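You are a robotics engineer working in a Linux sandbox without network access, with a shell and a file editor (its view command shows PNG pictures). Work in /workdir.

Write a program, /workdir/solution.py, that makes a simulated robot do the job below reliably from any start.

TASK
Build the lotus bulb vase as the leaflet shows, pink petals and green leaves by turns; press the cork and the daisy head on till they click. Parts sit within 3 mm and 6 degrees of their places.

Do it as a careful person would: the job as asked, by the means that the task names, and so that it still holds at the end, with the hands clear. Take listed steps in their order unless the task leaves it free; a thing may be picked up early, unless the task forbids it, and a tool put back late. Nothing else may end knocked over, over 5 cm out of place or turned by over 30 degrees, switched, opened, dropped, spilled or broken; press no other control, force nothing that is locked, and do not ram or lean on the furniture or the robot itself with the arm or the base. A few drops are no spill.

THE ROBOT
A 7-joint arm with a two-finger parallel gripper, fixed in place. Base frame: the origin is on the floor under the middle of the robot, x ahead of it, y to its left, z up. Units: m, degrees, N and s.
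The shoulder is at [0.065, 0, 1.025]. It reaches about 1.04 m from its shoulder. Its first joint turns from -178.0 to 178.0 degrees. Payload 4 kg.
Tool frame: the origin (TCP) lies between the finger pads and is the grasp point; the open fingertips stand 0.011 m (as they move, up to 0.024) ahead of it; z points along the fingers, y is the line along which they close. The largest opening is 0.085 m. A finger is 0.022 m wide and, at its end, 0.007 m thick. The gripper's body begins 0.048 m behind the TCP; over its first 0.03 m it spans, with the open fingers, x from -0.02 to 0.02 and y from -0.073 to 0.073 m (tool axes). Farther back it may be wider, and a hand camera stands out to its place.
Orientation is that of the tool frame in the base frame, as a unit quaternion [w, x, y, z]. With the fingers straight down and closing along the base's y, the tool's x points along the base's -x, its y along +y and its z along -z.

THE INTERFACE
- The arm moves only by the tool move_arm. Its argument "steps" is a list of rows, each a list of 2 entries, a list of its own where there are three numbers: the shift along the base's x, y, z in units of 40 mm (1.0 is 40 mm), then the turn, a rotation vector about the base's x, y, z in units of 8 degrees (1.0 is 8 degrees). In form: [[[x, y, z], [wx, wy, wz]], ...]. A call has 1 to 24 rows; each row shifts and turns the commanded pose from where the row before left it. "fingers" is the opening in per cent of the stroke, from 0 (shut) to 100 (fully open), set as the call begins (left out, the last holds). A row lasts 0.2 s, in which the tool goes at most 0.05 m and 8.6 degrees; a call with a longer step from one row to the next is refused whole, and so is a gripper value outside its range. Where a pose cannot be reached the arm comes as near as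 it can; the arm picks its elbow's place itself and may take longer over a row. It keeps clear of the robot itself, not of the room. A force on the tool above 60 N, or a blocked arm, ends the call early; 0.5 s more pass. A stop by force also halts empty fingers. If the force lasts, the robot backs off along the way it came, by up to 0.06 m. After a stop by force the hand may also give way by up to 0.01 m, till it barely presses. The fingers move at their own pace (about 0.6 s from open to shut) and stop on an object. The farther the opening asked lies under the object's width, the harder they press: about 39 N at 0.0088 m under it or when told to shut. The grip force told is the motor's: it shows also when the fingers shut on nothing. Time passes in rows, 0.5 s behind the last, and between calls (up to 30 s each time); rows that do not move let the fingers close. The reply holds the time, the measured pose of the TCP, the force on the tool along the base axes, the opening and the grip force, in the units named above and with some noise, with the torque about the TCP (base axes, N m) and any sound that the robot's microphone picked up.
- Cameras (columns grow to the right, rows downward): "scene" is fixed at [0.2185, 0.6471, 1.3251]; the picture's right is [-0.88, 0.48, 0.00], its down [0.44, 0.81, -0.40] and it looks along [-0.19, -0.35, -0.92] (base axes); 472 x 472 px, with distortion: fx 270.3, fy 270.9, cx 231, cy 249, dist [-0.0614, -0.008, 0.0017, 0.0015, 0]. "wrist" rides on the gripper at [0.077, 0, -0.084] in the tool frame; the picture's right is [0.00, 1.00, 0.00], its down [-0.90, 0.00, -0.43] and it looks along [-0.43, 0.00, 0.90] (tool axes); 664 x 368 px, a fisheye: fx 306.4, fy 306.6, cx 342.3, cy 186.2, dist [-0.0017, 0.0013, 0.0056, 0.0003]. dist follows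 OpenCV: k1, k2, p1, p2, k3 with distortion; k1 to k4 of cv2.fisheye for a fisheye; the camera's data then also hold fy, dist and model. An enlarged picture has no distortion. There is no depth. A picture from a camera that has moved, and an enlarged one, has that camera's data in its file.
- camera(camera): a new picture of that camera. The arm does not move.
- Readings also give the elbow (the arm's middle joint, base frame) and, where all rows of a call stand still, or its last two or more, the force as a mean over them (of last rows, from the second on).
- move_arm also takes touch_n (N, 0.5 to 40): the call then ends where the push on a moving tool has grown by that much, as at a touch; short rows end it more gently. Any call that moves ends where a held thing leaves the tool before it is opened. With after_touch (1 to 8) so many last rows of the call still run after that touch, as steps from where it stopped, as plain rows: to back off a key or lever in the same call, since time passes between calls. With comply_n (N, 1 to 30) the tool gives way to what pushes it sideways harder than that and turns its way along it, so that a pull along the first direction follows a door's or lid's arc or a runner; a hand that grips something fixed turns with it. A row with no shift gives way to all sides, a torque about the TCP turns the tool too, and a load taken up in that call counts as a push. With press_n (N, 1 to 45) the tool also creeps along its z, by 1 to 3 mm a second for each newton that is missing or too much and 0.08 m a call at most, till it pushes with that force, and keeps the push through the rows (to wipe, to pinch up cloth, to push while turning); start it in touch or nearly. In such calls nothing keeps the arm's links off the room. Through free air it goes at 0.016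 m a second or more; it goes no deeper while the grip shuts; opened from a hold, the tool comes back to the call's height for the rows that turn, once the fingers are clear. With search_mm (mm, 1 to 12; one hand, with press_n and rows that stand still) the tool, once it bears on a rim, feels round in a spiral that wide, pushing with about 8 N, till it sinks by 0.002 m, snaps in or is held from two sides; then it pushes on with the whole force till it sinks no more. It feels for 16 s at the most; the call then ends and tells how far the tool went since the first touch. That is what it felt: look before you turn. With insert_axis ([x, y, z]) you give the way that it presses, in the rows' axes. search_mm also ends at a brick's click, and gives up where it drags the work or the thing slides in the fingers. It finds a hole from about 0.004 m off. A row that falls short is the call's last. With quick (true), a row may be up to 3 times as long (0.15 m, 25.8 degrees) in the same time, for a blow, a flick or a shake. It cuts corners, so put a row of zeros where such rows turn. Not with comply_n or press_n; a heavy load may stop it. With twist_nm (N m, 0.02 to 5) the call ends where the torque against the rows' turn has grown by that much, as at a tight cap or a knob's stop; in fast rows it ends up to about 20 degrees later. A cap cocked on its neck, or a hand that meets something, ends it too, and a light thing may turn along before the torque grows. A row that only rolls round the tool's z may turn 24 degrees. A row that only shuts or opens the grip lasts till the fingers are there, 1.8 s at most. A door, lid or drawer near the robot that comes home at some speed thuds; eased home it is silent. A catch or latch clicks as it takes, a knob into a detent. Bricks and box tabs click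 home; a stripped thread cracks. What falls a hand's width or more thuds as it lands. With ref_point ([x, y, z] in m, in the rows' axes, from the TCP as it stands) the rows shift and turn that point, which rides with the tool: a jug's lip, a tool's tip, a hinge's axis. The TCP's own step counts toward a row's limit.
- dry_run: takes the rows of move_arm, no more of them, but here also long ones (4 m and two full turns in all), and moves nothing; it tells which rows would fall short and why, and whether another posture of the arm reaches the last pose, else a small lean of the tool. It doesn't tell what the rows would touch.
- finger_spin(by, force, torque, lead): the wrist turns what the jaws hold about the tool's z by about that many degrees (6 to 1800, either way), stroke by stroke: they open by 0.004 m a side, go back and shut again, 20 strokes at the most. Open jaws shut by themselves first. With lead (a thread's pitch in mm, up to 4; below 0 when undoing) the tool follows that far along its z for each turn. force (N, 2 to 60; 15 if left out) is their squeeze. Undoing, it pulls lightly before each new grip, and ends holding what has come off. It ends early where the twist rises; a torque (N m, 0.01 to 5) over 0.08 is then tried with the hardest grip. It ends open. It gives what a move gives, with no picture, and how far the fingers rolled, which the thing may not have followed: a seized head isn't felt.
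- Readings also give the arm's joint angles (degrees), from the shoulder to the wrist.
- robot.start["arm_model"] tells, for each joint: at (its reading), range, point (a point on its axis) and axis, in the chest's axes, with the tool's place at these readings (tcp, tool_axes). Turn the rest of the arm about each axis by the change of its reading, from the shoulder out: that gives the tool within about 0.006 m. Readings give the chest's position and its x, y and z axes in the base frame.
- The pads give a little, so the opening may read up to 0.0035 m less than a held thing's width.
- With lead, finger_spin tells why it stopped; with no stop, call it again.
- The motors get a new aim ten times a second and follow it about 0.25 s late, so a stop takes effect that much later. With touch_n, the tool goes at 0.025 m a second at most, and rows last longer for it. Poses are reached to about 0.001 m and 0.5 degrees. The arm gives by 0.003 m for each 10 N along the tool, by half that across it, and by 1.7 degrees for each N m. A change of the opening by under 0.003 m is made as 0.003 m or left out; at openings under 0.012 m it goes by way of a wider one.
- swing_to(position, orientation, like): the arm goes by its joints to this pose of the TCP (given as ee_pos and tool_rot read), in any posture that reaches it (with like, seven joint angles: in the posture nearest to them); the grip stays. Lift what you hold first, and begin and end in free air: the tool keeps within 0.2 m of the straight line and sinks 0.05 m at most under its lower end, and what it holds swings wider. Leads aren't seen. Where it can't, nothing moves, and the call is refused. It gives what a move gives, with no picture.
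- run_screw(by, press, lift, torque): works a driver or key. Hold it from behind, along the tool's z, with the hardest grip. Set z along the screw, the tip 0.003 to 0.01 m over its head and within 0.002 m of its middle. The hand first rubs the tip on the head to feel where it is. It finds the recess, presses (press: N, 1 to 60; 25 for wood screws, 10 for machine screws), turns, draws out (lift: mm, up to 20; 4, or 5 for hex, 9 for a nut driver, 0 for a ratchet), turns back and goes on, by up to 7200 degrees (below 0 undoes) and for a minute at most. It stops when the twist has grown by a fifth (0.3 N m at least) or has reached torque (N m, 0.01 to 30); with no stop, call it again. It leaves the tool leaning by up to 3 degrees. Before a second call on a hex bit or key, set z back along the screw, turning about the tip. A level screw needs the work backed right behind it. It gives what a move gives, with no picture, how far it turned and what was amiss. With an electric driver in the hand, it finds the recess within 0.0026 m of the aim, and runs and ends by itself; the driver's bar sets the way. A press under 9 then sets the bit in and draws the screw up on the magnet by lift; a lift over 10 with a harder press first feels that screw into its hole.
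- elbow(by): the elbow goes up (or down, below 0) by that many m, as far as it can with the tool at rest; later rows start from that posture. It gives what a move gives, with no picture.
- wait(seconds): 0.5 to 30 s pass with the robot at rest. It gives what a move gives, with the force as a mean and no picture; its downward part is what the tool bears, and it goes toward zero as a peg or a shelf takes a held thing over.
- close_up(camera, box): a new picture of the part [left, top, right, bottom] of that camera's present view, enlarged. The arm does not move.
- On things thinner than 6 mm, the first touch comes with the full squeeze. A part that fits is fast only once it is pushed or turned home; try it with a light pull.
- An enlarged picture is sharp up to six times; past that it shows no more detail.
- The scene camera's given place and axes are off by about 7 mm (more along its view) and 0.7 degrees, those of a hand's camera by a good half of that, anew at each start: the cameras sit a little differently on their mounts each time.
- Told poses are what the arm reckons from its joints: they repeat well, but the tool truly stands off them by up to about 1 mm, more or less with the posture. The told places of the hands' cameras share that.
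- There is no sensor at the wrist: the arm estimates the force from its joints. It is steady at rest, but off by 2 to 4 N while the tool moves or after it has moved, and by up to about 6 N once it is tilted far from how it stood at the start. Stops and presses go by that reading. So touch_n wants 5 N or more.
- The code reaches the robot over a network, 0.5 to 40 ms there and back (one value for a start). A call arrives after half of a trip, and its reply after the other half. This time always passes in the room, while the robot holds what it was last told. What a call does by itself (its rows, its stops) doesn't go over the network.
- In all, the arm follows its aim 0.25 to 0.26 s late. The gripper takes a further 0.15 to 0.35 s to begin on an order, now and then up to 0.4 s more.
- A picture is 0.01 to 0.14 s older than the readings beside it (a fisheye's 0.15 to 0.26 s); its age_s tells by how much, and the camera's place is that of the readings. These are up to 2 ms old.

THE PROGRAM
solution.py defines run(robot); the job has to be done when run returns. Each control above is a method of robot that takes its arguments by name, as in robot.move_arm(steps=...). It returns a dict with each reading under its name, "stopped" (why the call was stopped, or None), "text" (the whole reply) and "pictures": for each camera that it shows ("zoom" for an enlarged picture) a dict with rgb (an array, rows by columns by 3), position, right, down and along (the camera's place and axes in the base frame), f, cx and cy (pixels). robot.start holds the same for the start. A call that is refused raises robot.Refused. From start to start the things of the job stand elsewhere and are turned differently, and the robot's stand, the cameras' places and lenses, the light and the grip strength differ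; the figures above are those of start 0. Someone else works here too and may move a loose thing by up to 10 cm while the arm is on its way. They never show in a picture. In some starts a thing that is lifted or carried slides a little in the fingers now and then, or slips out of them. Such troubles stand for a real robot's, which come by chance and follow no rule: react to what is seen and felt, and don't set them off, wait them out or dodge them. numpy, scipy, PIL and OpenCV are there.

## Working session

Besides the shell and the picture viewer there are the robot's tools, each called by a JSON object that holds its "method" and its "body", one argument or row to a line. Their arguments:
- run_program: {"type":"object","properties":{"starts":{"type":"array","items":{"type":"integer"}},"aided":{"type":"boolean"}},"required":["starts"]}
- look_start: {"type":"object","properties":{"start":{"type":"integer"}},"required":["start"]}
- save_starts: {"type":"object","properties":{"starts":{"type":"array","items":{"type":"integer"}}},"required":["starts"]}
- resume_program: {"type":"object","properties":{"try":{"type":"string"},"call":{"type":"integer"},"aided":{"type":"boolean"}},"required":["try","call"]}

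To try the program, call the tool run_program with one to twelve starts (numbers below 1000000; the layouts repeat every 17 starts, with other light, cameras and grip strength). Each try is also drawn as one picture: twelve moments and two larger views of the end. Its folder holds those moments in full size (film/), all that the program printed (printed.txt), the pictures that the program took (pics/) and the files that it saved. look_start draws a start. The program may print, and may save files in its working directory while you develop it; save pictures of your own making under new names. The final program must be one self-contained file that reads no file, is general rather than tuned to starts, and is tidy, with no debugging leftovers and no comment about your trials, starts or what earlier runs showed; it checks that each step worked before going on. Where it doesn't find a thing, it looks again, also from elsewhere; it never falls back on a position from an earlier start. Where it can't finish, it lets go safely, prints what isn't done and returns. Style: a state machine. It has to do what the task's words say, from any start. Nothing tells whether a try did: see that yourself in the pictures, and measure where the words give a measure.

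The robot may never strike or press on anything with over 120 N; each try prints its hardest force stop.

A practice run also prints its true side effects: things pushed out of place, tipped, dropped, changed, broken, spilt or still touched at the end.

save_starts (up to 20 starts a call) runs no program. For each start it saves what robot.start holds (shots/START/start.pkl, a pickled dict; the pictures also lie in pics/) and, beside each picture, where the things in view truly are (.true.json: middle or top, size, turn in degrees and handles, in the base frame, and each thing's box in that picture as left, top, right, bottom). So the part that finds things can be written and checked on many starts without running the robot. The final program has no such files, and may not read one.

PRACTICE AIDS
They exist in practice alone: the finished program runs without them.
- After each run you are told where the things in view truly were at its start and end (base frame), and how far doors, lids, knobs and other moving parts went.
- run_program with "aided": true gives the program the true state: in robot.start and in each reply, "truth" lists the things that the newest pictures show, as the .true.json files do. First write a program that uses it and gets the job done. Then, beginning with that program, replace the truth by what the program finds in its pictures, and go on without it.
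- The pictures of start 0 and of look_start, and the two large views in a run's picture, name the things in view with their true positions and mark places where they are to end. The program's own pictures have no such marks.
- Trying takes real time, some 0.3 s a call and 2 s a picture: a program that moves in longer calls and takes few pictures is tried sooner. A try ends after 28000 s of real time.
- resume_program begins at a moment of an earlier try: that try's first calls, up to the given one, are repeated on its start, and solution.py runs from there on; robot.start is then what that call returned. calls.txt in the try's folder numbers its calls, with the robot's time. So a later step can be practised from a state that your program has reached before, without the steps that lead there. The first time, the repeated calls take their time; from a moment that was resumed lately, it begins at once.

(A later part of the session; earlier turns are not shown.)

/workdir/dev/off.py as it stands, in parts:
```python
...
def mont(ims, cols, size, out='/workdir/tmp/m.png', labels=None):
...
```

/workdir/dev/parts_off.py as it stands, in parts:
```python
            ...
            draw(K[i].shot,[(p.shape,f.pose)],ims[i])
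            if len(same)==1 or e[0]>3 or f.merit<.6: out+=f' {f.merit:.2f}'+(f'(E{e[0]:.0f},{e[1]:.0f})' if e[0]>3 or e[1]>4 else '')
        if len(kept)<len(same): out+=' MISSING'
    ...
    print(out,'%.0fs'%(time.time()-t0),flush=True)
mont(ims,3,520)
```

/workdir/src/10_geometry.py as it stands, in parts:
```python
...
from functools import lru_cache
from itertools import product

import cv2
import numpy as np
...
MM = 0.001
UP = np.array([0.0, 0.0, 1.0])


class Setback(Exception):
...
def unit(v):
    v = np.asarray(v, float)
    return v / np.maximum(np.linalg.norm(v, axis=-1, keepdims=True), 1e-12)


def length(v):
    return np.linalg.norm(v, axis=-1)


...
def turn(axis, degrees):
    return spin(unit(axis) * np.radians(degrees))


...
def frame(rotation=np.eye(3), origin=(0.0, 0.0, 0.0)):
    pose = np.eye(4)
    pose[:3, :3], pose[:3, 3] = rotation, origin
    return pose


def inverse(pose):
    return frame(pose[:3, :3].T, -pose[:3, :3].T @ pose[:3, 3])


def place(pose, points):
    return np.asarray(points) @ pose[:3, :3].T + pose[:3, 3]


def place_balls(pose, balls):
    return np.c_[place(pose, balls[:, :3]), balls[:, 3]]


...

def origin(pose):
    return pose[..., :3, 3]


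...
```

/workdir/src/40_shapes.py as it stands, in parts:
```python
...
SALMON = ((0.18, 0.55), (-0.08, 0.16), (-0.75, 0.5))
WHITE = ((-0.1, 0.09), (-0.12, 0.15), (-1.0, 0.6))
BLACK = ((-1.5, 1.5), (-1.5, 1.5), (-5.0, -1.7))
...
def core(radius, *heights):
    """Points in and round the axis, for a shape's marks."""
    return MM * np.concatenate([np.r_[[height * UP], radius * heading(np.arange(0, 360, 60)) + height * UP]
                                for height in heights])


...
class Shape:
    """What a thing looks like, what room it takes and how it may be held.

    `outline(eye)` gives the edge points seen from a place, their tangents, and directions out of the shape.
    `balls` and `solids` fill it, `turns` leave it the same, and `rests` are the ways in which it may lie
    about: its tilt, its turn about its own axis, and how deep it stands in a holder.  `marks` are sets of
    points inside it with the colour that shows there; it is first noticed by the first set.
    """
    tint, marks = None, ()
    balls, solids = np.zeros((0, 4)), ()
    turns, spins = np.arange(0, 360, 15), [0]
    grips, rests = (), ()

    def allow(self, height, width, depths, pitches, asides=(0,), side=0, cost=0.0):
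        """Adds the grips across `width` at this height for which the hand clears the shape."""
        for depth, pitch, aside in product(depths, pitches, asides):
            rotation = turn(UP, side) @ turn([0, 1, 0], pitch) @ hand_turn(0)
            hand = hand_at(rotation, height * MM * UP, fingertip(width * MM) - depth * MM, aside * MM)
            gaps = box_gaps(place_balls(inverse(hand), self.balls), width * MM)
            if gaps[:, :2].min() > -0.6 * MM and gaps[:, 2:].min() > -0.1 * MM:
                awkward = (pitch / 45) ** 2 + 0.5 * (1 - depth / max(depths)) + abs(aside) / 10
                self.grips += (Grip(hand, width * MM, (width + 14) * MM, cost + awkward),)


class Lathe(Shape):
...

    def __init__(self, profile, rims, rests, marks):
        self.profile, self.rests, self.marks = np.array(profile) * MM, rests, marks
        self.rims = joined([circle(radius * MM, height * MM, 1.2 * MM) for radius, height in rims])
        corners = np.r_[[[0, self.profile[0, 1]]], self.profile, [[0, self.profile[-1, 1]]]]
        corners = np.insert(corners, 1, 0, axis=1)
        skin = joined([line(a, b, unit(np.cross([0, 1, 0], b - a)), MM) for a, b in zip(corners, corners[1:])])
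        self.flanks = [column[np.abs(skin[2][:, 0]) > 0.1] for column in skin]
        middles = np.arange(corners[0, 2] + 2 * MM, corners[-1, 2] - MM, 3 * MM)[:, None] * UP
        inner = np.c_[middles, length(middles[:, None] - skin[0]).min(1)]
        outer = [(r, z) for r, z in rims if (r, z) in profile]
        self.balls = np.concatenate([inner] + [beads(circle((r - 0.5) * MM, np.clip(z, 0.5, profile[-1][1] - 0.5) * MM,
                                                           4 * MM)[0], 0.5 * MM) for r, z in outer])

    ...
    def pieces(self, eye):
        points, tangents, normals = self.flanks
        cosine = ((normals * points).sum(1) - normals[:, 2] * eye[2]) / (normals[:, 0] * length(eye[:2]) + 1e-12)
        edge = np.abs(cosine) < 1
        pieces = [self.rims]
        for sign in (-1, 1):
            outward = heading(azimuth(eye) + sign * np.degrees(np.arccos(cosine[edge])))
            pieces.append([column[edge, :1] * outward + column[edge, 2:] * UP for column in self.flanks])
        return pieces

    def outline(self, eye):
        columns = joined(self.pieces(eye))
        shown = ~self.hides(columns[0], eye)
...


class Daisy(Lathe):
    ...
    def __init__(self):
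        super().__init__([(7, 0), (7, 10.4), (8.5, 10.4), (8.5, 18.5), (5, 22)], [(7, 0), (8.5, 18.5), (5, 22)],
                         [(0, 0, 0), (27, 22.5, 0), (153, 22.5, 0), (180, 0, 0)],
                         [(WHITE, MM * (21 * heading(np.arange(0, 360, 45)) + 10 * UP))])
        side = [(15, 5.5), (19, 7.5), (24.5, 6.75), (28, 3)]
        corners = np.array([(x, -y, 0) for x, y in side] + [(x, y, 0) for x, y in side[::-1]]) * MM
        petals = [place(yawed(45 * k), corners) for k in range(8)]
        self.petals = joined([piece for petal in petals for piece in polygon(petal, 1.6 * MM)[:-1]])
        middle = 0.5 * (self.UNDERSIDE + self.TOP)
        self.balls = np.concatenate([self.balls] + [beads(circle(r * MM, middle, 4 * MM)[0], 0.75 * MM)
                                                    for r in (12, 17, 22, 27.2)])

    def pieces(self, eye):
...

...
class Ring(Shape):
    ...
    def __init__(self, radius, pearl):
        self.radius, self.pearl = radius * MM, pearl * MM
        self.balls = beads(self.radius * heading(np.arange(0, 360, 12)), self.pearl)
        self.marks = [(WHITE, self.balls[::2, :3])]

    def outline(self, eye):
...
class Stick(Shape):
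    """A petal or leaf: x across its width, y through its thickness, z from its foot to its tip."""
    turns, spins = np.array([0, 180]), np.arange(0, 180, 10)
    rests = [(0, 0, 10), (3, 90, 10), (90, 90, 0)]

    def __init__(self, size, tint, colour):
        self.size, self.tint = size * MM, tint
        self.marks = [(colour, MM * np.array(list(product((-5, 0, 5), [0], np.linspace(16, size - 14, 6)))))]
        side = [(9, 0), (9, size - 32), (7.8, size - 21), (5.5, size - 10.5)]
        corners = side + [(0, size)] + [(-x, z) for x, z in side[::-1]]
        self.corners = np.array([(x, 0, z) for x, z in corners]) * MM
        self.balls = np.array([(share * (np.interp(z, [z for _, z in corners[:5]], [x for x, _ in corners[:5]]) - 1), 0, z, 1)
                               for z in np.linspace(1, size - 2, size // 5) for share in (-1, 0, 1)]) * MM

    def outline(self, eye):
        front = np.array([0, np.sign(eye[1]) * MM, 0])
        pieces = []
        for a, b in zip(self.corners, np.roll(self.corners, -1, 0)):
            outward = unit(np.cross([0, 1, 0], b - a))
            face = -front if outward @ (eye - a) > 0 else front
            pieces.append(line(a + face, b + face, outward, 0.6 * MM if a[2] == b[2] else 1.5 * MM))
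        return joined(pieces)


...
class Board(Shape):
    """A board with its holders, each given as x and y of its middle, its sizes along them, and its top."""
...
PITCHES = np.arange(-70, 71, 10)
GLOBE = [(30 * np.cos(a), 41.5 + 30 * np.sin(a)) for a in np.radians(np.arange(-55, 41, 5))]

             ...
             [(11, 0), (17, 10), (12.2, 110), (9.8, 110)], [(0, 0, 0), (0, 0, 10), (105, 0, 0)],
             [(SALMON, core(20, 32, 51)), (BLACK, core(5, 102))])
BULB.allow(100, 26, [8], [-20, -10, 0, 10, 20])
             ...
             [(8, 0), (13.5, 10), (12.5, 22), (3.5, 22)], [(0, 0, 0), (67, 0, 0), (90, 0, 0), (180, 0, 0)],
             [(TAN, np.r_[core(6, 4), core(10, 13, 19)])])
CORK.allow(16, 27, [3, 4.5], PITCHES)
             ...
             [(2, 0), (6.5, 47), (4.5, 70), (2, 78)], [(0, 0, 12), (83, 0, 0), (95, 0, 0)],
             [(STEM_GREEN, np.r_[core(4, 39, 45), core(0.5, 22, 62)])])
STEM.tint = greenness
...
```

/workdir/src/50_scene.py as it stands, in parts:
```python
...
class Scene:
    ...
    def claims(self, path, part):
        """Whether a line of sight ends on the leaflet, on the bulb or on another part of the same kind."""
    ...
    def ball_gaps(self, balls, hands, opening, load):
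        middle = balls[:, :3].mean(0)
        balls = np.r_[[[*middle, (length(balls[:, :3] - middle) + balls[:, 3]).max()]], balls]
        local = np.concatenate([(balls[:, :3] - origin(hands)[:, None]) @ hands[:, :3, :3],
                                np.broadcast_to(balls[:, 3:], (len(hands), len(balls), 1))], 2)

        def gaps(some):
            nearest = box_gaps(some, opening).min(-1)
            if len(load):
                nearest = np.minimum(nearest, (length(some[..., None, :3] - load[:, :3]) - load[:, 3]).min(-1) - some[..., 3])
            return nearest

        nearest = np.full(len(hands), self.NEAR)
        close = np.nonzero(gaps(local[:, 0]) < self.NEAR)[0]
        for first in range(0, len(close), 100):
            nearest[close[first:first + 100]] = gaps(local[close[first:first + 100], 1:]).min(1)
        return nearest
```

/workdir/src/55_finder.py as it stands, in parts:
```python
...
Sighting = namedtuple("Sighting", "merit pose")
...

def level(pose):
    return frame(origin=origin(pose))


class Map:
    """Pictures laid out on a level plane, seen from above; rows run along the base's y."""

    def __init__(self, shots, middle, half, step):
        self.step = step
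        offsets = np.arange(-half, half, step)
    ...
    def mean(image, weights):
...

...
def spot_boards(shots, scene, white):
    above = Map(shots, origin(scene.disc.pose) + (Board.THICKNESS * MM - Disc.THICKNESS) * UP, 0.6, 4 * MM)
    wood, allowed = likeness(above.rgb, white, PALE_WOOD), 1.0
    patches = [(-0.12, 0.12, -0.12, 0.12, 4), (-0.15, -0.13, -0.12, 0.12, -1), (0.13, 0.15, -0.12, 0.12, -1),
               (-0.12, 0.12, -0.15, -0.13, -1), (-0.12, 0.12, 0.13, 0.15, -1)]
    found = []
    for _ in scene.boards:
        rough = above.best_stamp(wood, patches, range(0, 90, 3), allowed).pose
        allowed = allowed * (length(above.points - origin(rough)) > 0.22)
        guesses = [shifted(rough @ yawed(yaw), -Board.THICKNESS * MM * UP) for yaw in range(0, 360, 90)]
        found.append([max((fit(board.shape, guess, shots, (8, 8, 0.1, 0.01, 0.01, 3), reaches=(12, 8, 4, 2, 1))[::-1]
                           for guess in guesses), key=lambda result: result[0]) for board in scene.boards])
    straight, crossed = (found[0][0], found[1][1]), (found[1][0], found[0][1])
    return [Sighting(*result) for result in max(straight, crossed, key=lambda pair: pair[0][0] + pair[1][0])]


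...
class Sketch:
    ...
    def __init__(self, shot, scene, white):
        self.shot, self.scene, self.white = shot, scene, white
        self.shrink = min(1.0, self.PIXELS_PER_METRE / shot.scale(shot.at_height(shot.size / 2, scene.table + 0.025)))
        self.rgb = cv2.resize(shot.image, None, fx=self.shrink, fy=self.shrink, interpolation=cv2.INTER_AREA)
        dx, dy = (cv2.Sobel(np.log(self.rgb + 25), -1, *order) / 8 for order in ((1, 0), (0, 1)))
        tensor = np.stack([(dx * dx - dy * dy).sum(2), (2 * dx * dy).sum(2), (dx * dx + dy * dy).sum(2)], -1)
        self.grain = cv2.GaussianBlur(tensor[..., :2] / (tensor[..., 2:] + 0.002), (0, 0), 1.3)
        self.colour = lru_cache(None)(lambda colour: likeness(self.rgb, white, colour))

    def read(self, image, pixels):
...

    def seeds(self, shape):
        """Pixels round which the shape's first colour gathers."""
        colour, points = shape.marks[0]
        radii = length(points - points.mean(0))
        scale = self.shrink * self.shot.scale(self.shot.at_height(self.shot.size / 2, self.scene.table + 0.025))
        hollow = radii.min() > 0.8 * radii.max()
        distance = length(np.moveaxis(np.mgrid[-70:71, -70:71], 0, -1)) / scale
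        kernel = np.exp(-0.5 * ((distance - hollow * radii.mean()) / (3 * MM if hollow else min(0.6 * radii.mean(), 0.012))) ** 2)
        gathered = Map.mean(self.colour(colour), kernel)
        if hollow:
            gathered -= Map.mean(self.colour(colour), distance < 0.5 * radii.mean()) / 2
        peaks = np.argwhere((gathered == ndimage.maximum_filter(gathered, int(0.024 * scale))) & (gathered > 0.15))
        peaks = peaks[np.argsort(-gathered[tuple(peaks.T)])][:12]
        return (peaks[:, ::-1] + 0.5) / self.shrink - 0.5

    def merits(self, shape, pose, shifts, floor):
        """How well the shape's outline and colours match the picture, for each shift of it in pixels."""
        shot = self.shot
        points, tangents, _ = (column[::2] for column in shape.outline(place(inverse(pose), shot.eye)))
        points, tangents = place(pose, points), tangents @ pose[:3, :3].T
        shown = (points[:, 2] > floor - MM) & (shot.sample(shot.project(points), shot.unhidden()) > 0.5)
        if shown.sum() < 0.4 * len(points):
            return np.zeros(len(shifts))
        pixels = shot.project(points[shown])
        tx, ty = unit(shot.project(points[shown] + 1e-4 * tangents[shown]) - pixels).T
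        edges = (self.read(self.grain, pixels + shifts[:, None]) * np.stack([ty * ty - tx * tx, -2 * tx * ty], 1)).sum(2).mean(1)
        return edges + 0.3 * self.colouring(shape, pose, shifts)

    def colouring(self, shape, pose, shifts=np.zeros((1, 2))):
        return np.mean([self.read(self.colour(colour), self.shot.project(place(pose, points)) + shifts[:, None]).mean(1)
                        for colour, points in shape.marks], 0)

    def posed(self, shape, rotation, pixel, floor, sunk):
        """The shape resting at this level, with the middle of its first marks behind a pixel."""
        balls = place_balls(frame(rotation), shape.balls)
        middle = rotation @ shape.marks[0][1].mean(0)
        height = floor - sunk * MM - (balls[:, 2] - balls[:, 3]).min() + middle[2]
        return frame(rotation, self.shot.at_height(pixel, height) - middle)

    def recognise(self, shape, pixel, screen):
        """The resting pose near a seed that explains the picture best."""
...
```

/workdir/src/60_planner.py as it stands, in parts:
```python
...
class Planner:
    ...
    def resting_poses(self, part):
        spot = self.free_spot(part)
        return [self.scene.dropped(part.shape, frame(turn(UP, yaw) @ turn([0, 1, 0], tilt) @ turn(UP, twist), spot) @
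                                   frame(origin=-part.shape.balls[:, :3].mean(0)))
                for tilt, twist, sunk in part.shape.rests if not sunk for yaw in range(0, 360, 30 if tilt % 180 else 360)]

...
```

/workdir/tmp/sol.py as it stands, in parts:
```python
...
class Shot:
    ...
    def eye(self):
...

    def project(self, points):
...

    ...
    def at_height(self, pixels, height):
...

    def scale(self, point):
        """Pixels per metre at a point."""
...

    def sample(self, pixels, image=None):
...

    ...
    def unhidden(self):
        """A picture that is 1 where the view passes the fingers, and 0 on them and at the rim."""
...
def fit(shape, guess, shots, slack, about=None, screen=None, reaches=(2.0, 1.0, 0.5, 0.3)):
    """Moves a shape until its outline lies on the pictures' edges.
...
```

View /workdir/tmp/m.png

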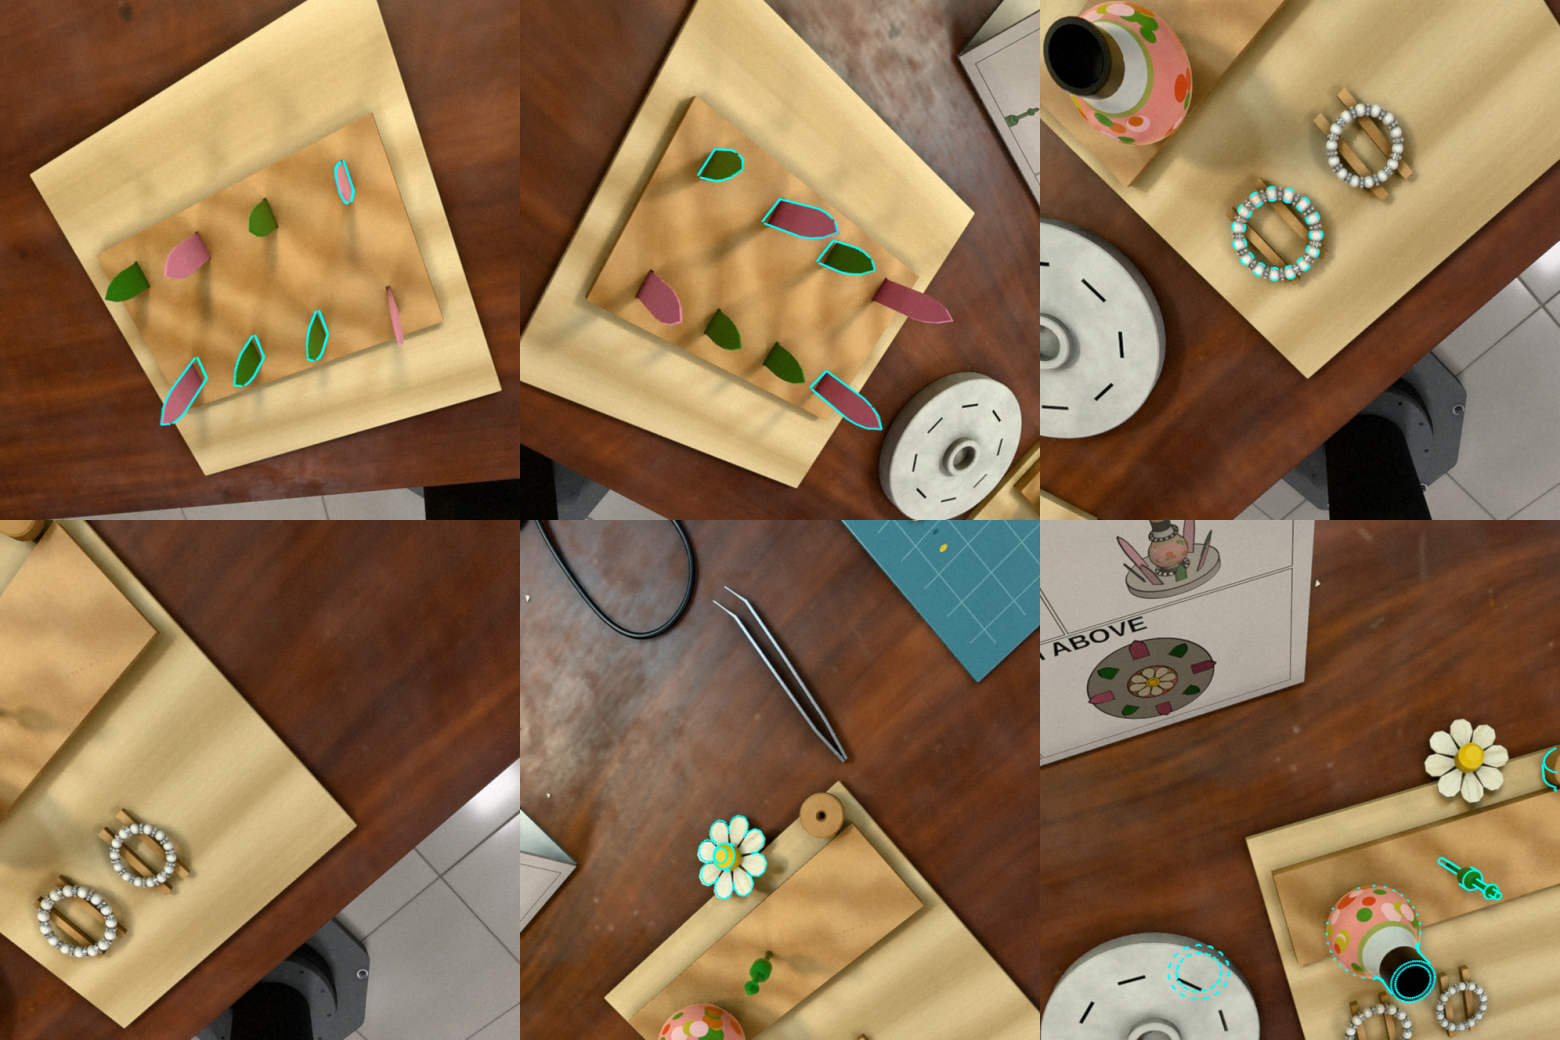

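```bash
cd /workdir; python3 - <<'E'
s=open('src/55_finder.py').read()
i=s.index('    def seeds(self, shape):')
s=s[:i]+'''    def seeds(self, shape):
        """Pixels round which the shape's first colour gathers, as a ring or as a patch."""
        inner, outer, share = shape.patch
        distance = length(np.moveaxis(np.mgrid[-75:76, -75:76], 0, -1)) / (self.shrink * self.scale * MM)
        colour = self.colour(shape.marks[0][0])
        gathered = Map.mean(colour, (distance >= inner) * (distance < outer) * (1 - 0.5 * (distance / outer) ** 2))
        if inner:
            gathered -= Map.mean(colour, distance < 0.5 * inner)
        spacing = int(2 * max(outer, 12) * MM * self.shrink * self.scale)
        peaks = np.argwhere((gathered == ndimage.maximum_filter(gathered, spacing)) & (gathered > share))
        peaks = peaks[np.argsort(-gathered[tuple(peaks.T)])][:10]
        return (peaks[:, ::-1] + 0.5) / self.shrink - 0.5

    def merits(self, shape, pose, floor, shifts=np.zeros((1, 2))):
        """How well the shape's outline and colours match the picture, for each shift of it in pixels."""
        shot = self.shot
        points, tangents, _ = shape.outline(place(inverse(pose), shot.eye))
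        points, tangents = place(pose, points), tangents @ pose[:3, :3].T
        some = np.nonzero(points[:, 2] > floor - MM)[0][::1 + len(points) // 80 * (len(shifts) > 1)]
        pixels = shot.project(points[some])
        shown = shot.sample(pixels, shot.unhidden())
        tx, ty = unit(shot.project(points[some] + 1e-4 * tangents[some]) - pixels).T
        expected = np.stack([ty * ty - tx * tx, -2 * tx * ty], 1) * shown[:, None]
        edges = np.einsum("spk,pk->s", self.read(self.grain, pixels + shifts[:, None]), expected)
        colours = np.mean([self.read(self.colour(colour), shot.project(place(pose, marks)) + shifts[:, None]).mean(1)
                           for colour, marks in shape.marks], 0)
        return edges / max(shown.sum(), 0.85 * len(shown), 1) + 0.3 * colours

    def posed(self, shape, rotation, pixel, floor, sunk):
        """The shape resting at this level, with the middle of its first marks behind a pixel."""
        balls = place_balls(frame(rotation), shape.balls)
        middle = rotation @ shape.marks[0][1].mean(0)
        height = floor - sunk * MM - (balls[:, 2] - balls[:, 3]).min() + middle[2]
        return frame(rotation, self.shot.at_height(pixel, height) - middle)

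    def scan(self, shape, rest, pixel, yaws, reach):
        """The best merit, yaw and pixel for one way of resting."""
        tilt, twist, sunk = rest
        floor = self.scene.table + (Board.HOLDER if sunk else Board.THICKNESS) * MM
        spread = np.arange(-reach, reach + 0.1, 1.2) * MM * self.scale
        shifts, results = np.stack(np.meshgrid(spread, spread), -1).reshape(-1, 2), []
        for yaw in yaws:
            merits = self.merits(shape, self.posed(shape, resting(yaw, tilt, twist), pixel, floor, sunk), floor, shifts)
            results.append((merits.max(), yaw, pixel + shifts[merits.argmax()], rest))
        return max(results, key=first)

    def recognise(self, shape, pixel, screen):
        """The resting pose near a seed that explains the picture best."""
        scans = [self.scan(shape, rest, pixel, np.arange(0, 360, 12) if rest[0] % 180 else shape.spins, 12)
                 for rest in shape.rests]
        sightings = [Sighting(0.0, None)]
        for merit, yaw, at, rest in scans:
            if merit < max(max(scans, key=first)[0] - 0.2, 0.3):
                continue
            _, yaw, at, (tilt, twist, sunk) = self.scan(shape, rest, at, yaw + np.arange(-9, 10, 3), 3.6)
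            rotation = resting(yaw, tilt, twist)
            balls = place_balls(self.posed(shape, rotation, at, self.scene.table, 0), shape.balls)
            low = balls[balls[:, 2] - balls[:, 3] < self.scene.table + 4 * MM, :3]
            for floor in np.unique(self.scene.floor(low[:, None] + core(8, 0)).round(4)):
                if sunk and floor < self.scene.table + 16 * MM:
                    continue
                guess, lean = self.posed(shape, rotation, at, floor, sunk), 2.0 if sunk else 0.7
                about = level(guess) if sunk else frame(origin=place(guess, shape.marks[0][1].mean(0)))
                pose, _ = fit(shape, guess, [self.shot], (3, 3, 0.4, lean, lean, 8), about, screen, (3, 2, 1, 0.5))
                sightings.append(Sighting(self.merits(shape, pose, floor)[0], pose))
        return max(sightings, key=first)

    def sightings(self, part, near=None, within=0.03):
        """Things in the picture that look like this part and are not some other known thing."""
        shot, scene = self.shot, self.scene
        screen, found = scene.screen(part), []
        for pixel in self.seeds(part.shape):
            ray = shot.ray(pixel)
            path = shot.eye + ray * np.linspace(0, (scene.table - shot.eye[2]) / min(ray[2], -0.2), 200)[:, None]
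            if (near is None or length(path - near).min() < within) and not scene.claims(path, part):
                found.append(self.recognise(part.shape, pixel, screen))
        return [sighting for sighting in found if sighting.pose is not None]
'''
s=s.replace('''        self.shrink = min(1.0, self.PIXELS_PER_METRE / shot.scale(shot.at_height(shot.size / 2, scene.table + 0.025)))
''','''        self.scale = shot.scale(shot.at_height(shot.size / 2, scene.table + 0.025))
        self.shrink = min(1.0, self.PIXELS_PER_METRE / self.scale)
''').replace("self.shot, self.scene, self.white = shot, scene, white","self.shot, self.scene = shot, scene")
s=s.replace('''def level(pose):
    return frame(origin=origin(pose))


''','')
s=s.replace("key=lambda result: result[0]","key=first")
open('src/55_finder.py','w').write(s)
s=open('src/10_geometry.py').read()
s=s.replace('''def origin(pose):''','''def level(pose):
    return frame(origin=origin(pose))


def resting(yaw, tilt, twist):
    return turn(UP, yaw) @ turn([0, 1, 0], tilt) @ turn(UP, twist)


def origin(pose):''')
s=s.replace("from itertools import product\n","from itertools import product\nfrom operator import itemgetter\n").replace("UP = np.array([0.0, 0.0, 1.0])\n","UP = np.array([0.0, 0.0, 1.0])\nfirst = itemgetter(0)\n")
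open('src/10_geometry.py','w').write(s)
for f in ('src/20_arm.py','src/50_scene.py'):
    s=open(f).read().replace("for first in","for start in").replace("[first:first +","[start:start +"); open(f,'w').write(s)
s=open('src/60_planner.py').read()
s=s.replace("frame(turn(UP, yaw) @ turn([0, 1, 0], tilt) @ turn(UP, twist), spot)","frame(resting(yaw, tilt, twist), spot)")
open('src/60_planner.py','w').write(s)
s=open('src/40_shapes.py').read()
s=s.replace("it is first noticed by the first set.","it is noticed by a `patch` of the first colour\n    (inner radius, outer radius, and the least share of it that has this colour).")
s=s.replace("tint, marks = None, ()","tint, marks, patch = None, (), None")
s=s.replace('''    def __init__(self, profile, rims, rests, marks):
        self.profile, self.rests, self.marks = np.array(profile) * MM, rests, marks''','''    def __init__(self, profile, rims, rests, marks, patch):
        self.profile, self.rests, self.marks, self.patch = np.array(profile) * MM, rests, marks, patch''')
s=s.replace("+ 10 * UP))])","+ 10 * UP))], (14, 26, 0.3))")
s=s.replace("        self.marks = [(WHITE, self.balls[::2, :3])]\n","        self.marks, self.patch = [(WHITE, self.balls[::2, :3])], (radius - pearl, radius + pearl, 0.35)\n")
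s=s.replace("    rests = [(0, 0, 10), (3, 90, 10), (90, 90, 0)]\n","    rests, patch = [(0, 0, 10), (3, 90, 10), (90, 90, 0)], (0, 16, 0.08)\n")
s=s.replace("[(SALMON, core(20, 32, 51)), (BLACK, core(5, 102))])","[(SALMON, core(20, 32, 51)), (BLACK, core(5, 102))], (0, 31, 0.15))")
s=s.replace("core(10, 13, 19)])])","core(10, 13, 19)])], (0, 12, 0.4))")
s=s.replace("core(0.5, 22, 62)])])","core(0.5, 22, 62)])], (0, 8, 0.35))")
s=s.replace("np.arange(-55, 41, 5))","np.arange(-55, 41, 0.5))")
s=s.replace('''            pieces.append([column[edge, :1] * outward + column[edge, 2:] * UP for column in self.flanks])
''','''            columns = [column[edge, :1] * outward + column[edge, 2:] * UP for column in self.flanks]
            kept = np.unique(np.cumsum(length(np.diff(columns[0], axis=0, prepend=0))) // MM, return_index=True)[1]
            pieces.append([column[kept] for column in columns])
''')
open('src/40_shapes.py','w').write(s)
s=open('dev/parts_off.py').read()
s=s.replace("f.merit<.6","f.merit<.75").replace("mont(ims,3,520)","    if len(sys.argv)>1: cv2.imwrite(f'tmp/p{r[-2:]}.png',np.vstack([np.hstack(ims[2:4]),np.hstack(ims[4:])]))")
open('dev/parts_off.py','w').write(s)
E
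export OMP_NUM_THREADS=1 OPENBLAS_NUM_THREADS=1; (timeout 570 python3 dev/parts_off.py 17 18 19 20 22 23 24 > tmp/a.txt 2>&1 &  timeout 570 python3 dev/parts_off.py 25 27 28 30 31 33 > tmp/b.txt 2>&1; wait); cat tmp/a.txt tmp/b.txt
```

```text
17 |bulb 0.99 |large 1.06 x0.35 |small 0.62 x0.37 |cork 0.97 x0.59 |petal 1.08(E4,0) |leaf x0.66 |stem 0.78 x0.40 |daisy 0.86(E8,126) x0.51 24s
18 |bulb 0.83 |large 1.06 x0.33 |small 0.59 x0.36 |cork 1.02 x0.63 |petal |leaf x0.65 |stem 0.83 x0.50 |daisy 1.03(E1,180) x0.47 25s
19 |bulb 0.92 x0.22 |large 1.07 x0.33 |small 0.60 x0.35 |cork 0.95 x0.54 |petal 1.09(E5,0) |leaf x0.60 |stem 0.82 x0.41 |daisy 1.02(E1,180) x0.48 26s
20 |bulb 0.94 x0.35 |large 1.06 x0.52 |small 0.63(E99,0) x0.60 |cork 0.95 x0.61 |petal 1.02(E3,0) |leaf x0.53 |stem 0.79 x0.35 |daisy 1.06(E1,180) x0.47 29s
23 |bulb 0.91 |large 1.07 x0.56 |small 0.62(E99,0) x0.62 |cork 0.90 x0.59 |petal |leaf x0.59 |stem 0.84 x0.30 |daisy 0.96(E3,126) x0.47 23s
24 |bulb 0.88 |large 1.08 x0.54 |small 0.63(E99,0) x0.62 |cork 1.01 x0.58 |petal 1.07(E4,0) |leaf x0.53 |stem 0.96 |daisy 1.02(E2,180) x0.63 26s
22 |bulb 0.88 |large 1.07 x0.55 |small 0.69(E99,0) x0.64 |cork 0.97 x0.59 |petal |leaf x0.59 |stem 0.83 |daisy 1.02(E2,180) x0.58 25s
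25 |bulb 0.85 x0.34 |large 1.07 x0.36 |small 0.63 x0.38 |cork 0.94 x0.58 |petal 1.09(E5,0) 1.02(E4,0) |leaf x0.65 |stem 0.77 x0.33 |daisy 1.02(E1,180) x0.51 24s
27 |bulb 0.80 |large 1.08 x0.30 |small 0.64 x0.37 |cork 0.91 x0.60 |petal 1.08(E4,0) |leaf x0.51 |stem 0.76 x0.42 |daisy 1.03(E1,180) x0.47 22s
28 |bulb 0.92 |large 1.08 x0.54 |small 0.64 x0.61 |cork 0.91 x0.60 |petal 1.07(E4,0) x0.41 |leaf x0.59 |stem 0.85 |daisy 1.01(E1,180) x0.47 28s
30 |bulb 0.83 x0.35 |large 1.08 x0.33 |small 0.74(E99,0) x0.67 |cork 0.89 x0.61 |petal 1.09(E4,0) x0.37 |leaf x0.54 |stem 0.90 x0.52 |daisy 1.03(E1,180) x0.48 28s
31 |bulb 0.85 x0.36 |large 1.01 x0.34 |small 0.65 x0.39 |cork 0.95 x0.59 |petal 1.10(E5,0) |leaf x0.52 |stem 0.77 x0.47 |daisy 1.06(E1,180) x0.47 25s
33 |bulb 0.82 x0.35 |large 1.06 x0.34 |small 0.60 x0.36 |cork 0.97 x0.62 |petal 0.98(E4,0) x0.37 |leaf x0.46 |stem 1.03 x0.53 |daisy 1.03(E1,180) x0.48 26s
```

```bash
cd /workdir; wc -l src/*.py dev/*.py
```

```text
  148 src/10_geometry.py
  143 src/20_arm.py
  205 src/30_camera.py
  298 src/40_shapes.py
  112 src/50_scene.py
  191 src/55_finder.py
  149 src/60_planner.py
   22 dev/hooks.py
   36 dev/off.py
   25 dev/parts_off.py
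   32 dev/survey_test.py
 1361 total
```

```bash
cd /workdir; cat src/0*.py 2>/dev/null; cat src/10_geometry.py src/20_arm.py
```

```text
"""Builds the lotus bulb vase: ring, bulb, ring, cork, petals, leaves, stem, daisy head.

Every part is found in the hand camera's pictures by fitting its known outline, is looked at again
in the fingers, and is checked in its place before the next one is fetched.  Lengths are in metres
and angles in degrees; a pose is a 4 x 4 matrix.
"""
from collections import namedtuple
from functools import lru_cache
from itertools import product
from operator import itemgetter

import cv2
import numpy as np
from scipy import ndimage
from scipy.optimize import least_squares
from scipy.spatial.transform import Rotation

MM = 0.001
UP = np.array([0.0, 0.0, 1.0])
first = itemgetter(0)


class Setback(Exception):
    """A step did not work; the state machine looks again and retries."""


# ---------------------------------------------------------------------------------- geometry

def unit(v):
    v = np.asarray(v, float)
    return v / np.maximum(np.linalg.norm(v, axis=-1, keepdims=True), 1e-12)


def length(v):
    return np.linalg.norm(v, axis=-1)


def wrap(degrees):
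    return (degrees + 180.0) % 360.0 - 180.0


def heading(degrees):
    a = np.radians(degrees)
    return np.stack([np.cos(a), np.sin(a), 0 * a], -1)


def azimuth(v):
    return np.degrees(np.arctan2(v[..., 1], v[..., 0]))


def between(a, b):
    return np.degrees(np.arccos(np.clip((unit(a) * unit(b)).sum(-1), -1, 1)))


def tipped(towards, degrees):
    """The upward direction, tipped by some degrees towards an azimuth."""
    a = np.radians(degrees)
    return np.cos(a) * UP + np.sin(a) * heading(towards)


def spin(vector):
    return Rotation.from_rotvec(vector).as_matrix()


def turn(axis, degrees):
    return spin(unit(axis) * np.radians(degrees))


def turn_of(matrix):
    return Rotation.from_matrix(matrix).as_rotvec()


def swing(a, b):
    """The shortest turn that brings direction a onto direction b."""
    axis = np.cross(a, b)
    if length(axis) < 1e-9:
        axis = np.cross(a, [0.6, 0.8, 0.1])
    return turn(axis, between(a, b))


def frame(rotation=np.eye(3), origin=(0.0, 0.0, 0.0)):
    pose = np.eye(4)
    pose[:3, :3], pose[:3, 3] = rotation, origin
    return pose


def inverse(pose):
    return frame(pose[:3, :3].T, -pose[:3, :3].T @ pose[:3, 3])


def place(pose, points):
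    return np.asarray(points) @ pose[:3, :3].T + pose[:3, 3]


def place_balls(pose, balls):
    return np.c_[place(pose, balls[:, :3]), balls[:, 3]]


def shifted(pose, by):
    return frame(pose[:3, :3], pose[:3, 3] + by)


def along(pose, by):
    return shifted(pose, by * axis_of(pose))


def yawed(degrees, at=(0.0, 0.0, 0.0)):
    return frame(turn(UP, degrees), at)


def level(pose):
    return frame(origin=origin(pose))


def resting(yaw, tilt, twist):
    return turn(UP, yaw) @ turn([0, 1, 0], tilt) @ turn(UP, twist)


def origin(pose):
    return pose[..., :3, 3]


def axis_of(pose):
    return pose[..., :3, 2]


def tilt_of(pose):
    return between(axis_of(pose), UP)


def gap(a, b):
    """Distance and angle between two poses."""
    return length(origin(a) - origin(b)), np.degrees(length(turn_of(a[:3, :3].T @ b[:3, :3])))


def hand_turn(yaw, back=UP):
    """The hand with its camera side towards `yaw`, then leaned until its back end points along `back`."""
    side = heading(yaw)
    return swing(UP, back) @ np.stack([side, np.cross(side, UP), -UP], 1)


def hand_yaw(pose):
    return azimuth(swing(-axis_of(pose), UP) @ pose[:3, 0])


def hand_at(rotation, point, ahead, aside=0.0):
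    """The hand's pose that has `point` this far ahead of the TCP and towards the camera side."""
    return frame(rotation, point - ahead * rotation[:, 2] - aside * rotation[:, 0])


# --------------------------------------------------------------------------------------- arm

STROKE = 0.085
STILL = [[0.0, 0.0, 0.0], [0.0, 0.0, 0.0]]


def fingertip(opening):
    """How far the fingertips stand ahead of the TCP."""
    return np.sqrt(0.057 ** 2 - (opening / 2 - 0.0047) ** 2) - 0.0327


@lru_cache(None)
def hand_boxes(opening):
    """The hand as boxes in the tool frame: their middles and half sizes.  The first two are the pads."""
    h, tip = opening / 2 / MM, fingertip(opening) / MM
    elbow_y, elbow_z = 0.5 * (h + 32 + 66), 0.5 * (tip - 42 - 62)
    pairs = [(11, h, h + 7, tip - 37.5, tip),
             (8.5, h + 7, h + 13, tip - 40, tip - 5),
             (14, h, h + 22, tip - 58, tip - 36),
             (14, h + 20, h + 33, tip - 58, tip - 42),
             (17, h + 20, max(elbow_y, h + 30), elbow_z - 12, tip - 52),
             (19, 10, 68, -92, elbow_z - 8),
             (18, 0.5 * h, h + 20, -62, tip - 55)]
    spans = [s for x, y0, y1, z0, z1 in pairs for s in ((-x, x, y0, y1, z0, z1), (-x, x, -y1, -y0, z0, z1))]
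    spans += [(-16, 16, -42, 42, -105, -48), (-37.5, 37.5, -24, 24, -150, -104), (-24, 24, -37.5, 37.5, -150, -104),
              (-54, -30, -18, 18, -121, -85), (62, 99, -15, 15, -117, -84), (35, 65, -8, 8, -128, -104),
              (30, 80, -47, 47, -168, -140), (-42, 42, -42, 42, -355, -150)]
    spans = np.array(spans).reshape(-1, 3, 2) * MM
    return spans.mean(2), np.abs(np.diff(spans, axis=2)[..., 0]) / 2


@lru_cache(None)
def hand_dots(opening):
    """Points along the edges of the hand's boxes."""
    dots = []
    for middle, half in zip(*hand_boxes(opening)):
        counts = 2 + (half / (4 * MM if middle[2] > -0.04 else 10 * MM)).astype(int)
        grid = np.array(list(product(*[np.linspace(-1, 1, count) for count in counts])))
        dots.append(middle + half * grid[(np.abs(grid) == 1).sum(1) >= 2])
    return np.concatenate(dots)


def box_gaps(balls, opening):
    """The gap between each ball (last axis: x, y, z in the tool frame, and radius) and each box of the hand."""
    middles, halves = hand_boxes(opening)
    beyond = np.abs(balls[..., None, :3] - middles) - halves
    return length(np.maximum(beyond, 0)) + np.minimum(beyond.max(-1), 0) - balls[..., 3:]


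class Arm:
    """Sends rows, and keeps the latest readings and the pose that the motors aim at."""

    def __init__(self, robot):
        self.robot = robot
        model = robot.start["arm_model"]
        joints = np.array(model["point"])
        self.shoulder = np.array(robot.start["chest position"]) + [joints[0, 0], joints[0, 1], joints[1, 2]]
        self.links = length(joints[3] - joints[1]), length(joints[5] - joints[3]), length(model["tcp"] - joints[5])
        self.take(robot.start)
        self.aim = self.pose

    def take(self, reply):
        w, x, y, z = reply["tool_rot"]
        self.pose = frame(Rotation.from_quat([x, y, z, w]).as_matrix(), reply["ee_pos"])
        self.opening = round(reply["grip_width"], 4)
        self.squeeze = reply["grasp_force"]
        self.force = np.array(reply["ft_force"])
        self.joints = np.array(reply["joint angles"])
        self.elbow = np.array(reply["elbow"])
        self.stopped = reply["stopped"]
        self.text = reply["text"]

    def send(self, rows, **options):
        self.take(self.robot.move_arm(steps=rows, **options))

    def follow(self, poses, step=0.035, **options):
        """Goes through the poses in straight lines; False if the arm was stopped on the way."""
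        rows, last = [], self.aim
        for pose in poses:
            shift = origin(pose) - origin(last)
            rotation = np.degrees(turn_of(pose[:3, :3] @ last[:3, :3].T))
            count = int(max(length(shift) / step, length(rotation) / 7.0)) + 1
            rows += [[(shift / count / 0.04).tolist(), (rotation / count / 8.0).tolist()]] * count
            last = pose
        for start in range(0, len(rows), 24):
            self.send(rows[start:start + 24], **options)
            if self.stopped:
                self.aim = self.pose
                return False
        distance, angle = gap(last, self.pose)
        if distance > 3 * MM or angle > 1.5:
            self.aim = self.pose
        else:
            miss = turn_of(self.pose[:3, :3] @ last[:3, :3].T)
            self.aim = frame(spin(0.4 * miss) @ last[:3, :3], origin(last) + 0.4 * (origin(self.pose) - origin(last)))
        return True

    def settle(self, pose, tolerance, point=(0.0, 0.0, 0.0), axis=np.zeros(3), tries=8):
        """Nudges the sticking joints until a point of the hand is where `pose` puts it, above all across `axis`."""
        for _ in range(tries):
            miss = place(self.pose, point) - place(pose, point)
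            if length(miss - 0.7 * axis * (miss @ axis)) < tolerance and gap(self.pose, pose)[1] < 0.7:
                return
            if not self.follow([pose]):
                return

    def grip(self, opening):
        self.send([STILL] * 3, fingers=float(np.clip(100 * opening / STROKE, 0, 100)))

    def press(self, axis, force, rows=2, **options):
        self.send([STILL] * rows, press_n=force, insert_axis=axis.tolist(), **options)
        self.aim = self.pose

    def rest(self):
        self.take(self.robot.wait(seconds=0.5))

    def raise_elbow(self):
        """Brings the elbow back up to the posture that `posture` reckons with."""
        if length(self.posture(self.pose)[0] - self.elbow) > 0.06:
            self.take(self.robot.elbow(by=0.3))
            self.aim = self.pose

    def posture(self, poses):
        """For hand poses, with the elbow up: its place, its bend, and the wrist's twist, flex and roll."""
        upper, fore, hand = self.links
        z, side = axis_of(poses), poses[..., :3, 0]
        wrist = origin(poses) - hand * z
        offset = wrist - self.shoulder
        outward = unit(offset * [1, 1, 0])
        bend = np.arccos(np.clip((length(offset) ** 2 - upper ** 2 - fore ** 2) / (2 * upper * fore), -1, 1))
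        raised = np.radians(between(offset, UP)) - np.arctan2(fore * np.sin(bend), upper + fore * np.cos(bend))
        elbow = self.shoulder + upper * (np.sin(raised)[..., None] * outward + np.cos(raised)[..., None] * UP)
        forearm = unit(wrist - elbow)
        hinge = unit(np.cross(forearm, z))
        roll = np.degrees(np.arctan2((side * hinge).sum(-1), (side * np.cross(z, hinge)).sum(-1)))
        return elbow, np.degrees(bend), between(hinge, np.cross(UP, outward)), between(forearm, z), roll

    def ease(self, poses):
        """Degrees that the joints have to spare at these poses; below zero a pose is out of reach."""
        _, bend, twist, flex, roll = self.posture(poses)
        return np.min([bend - 18, 138 - bend, 115 - twist, flex - 14, 110 - flex, 170 - np.abs(roll)], 0)
```

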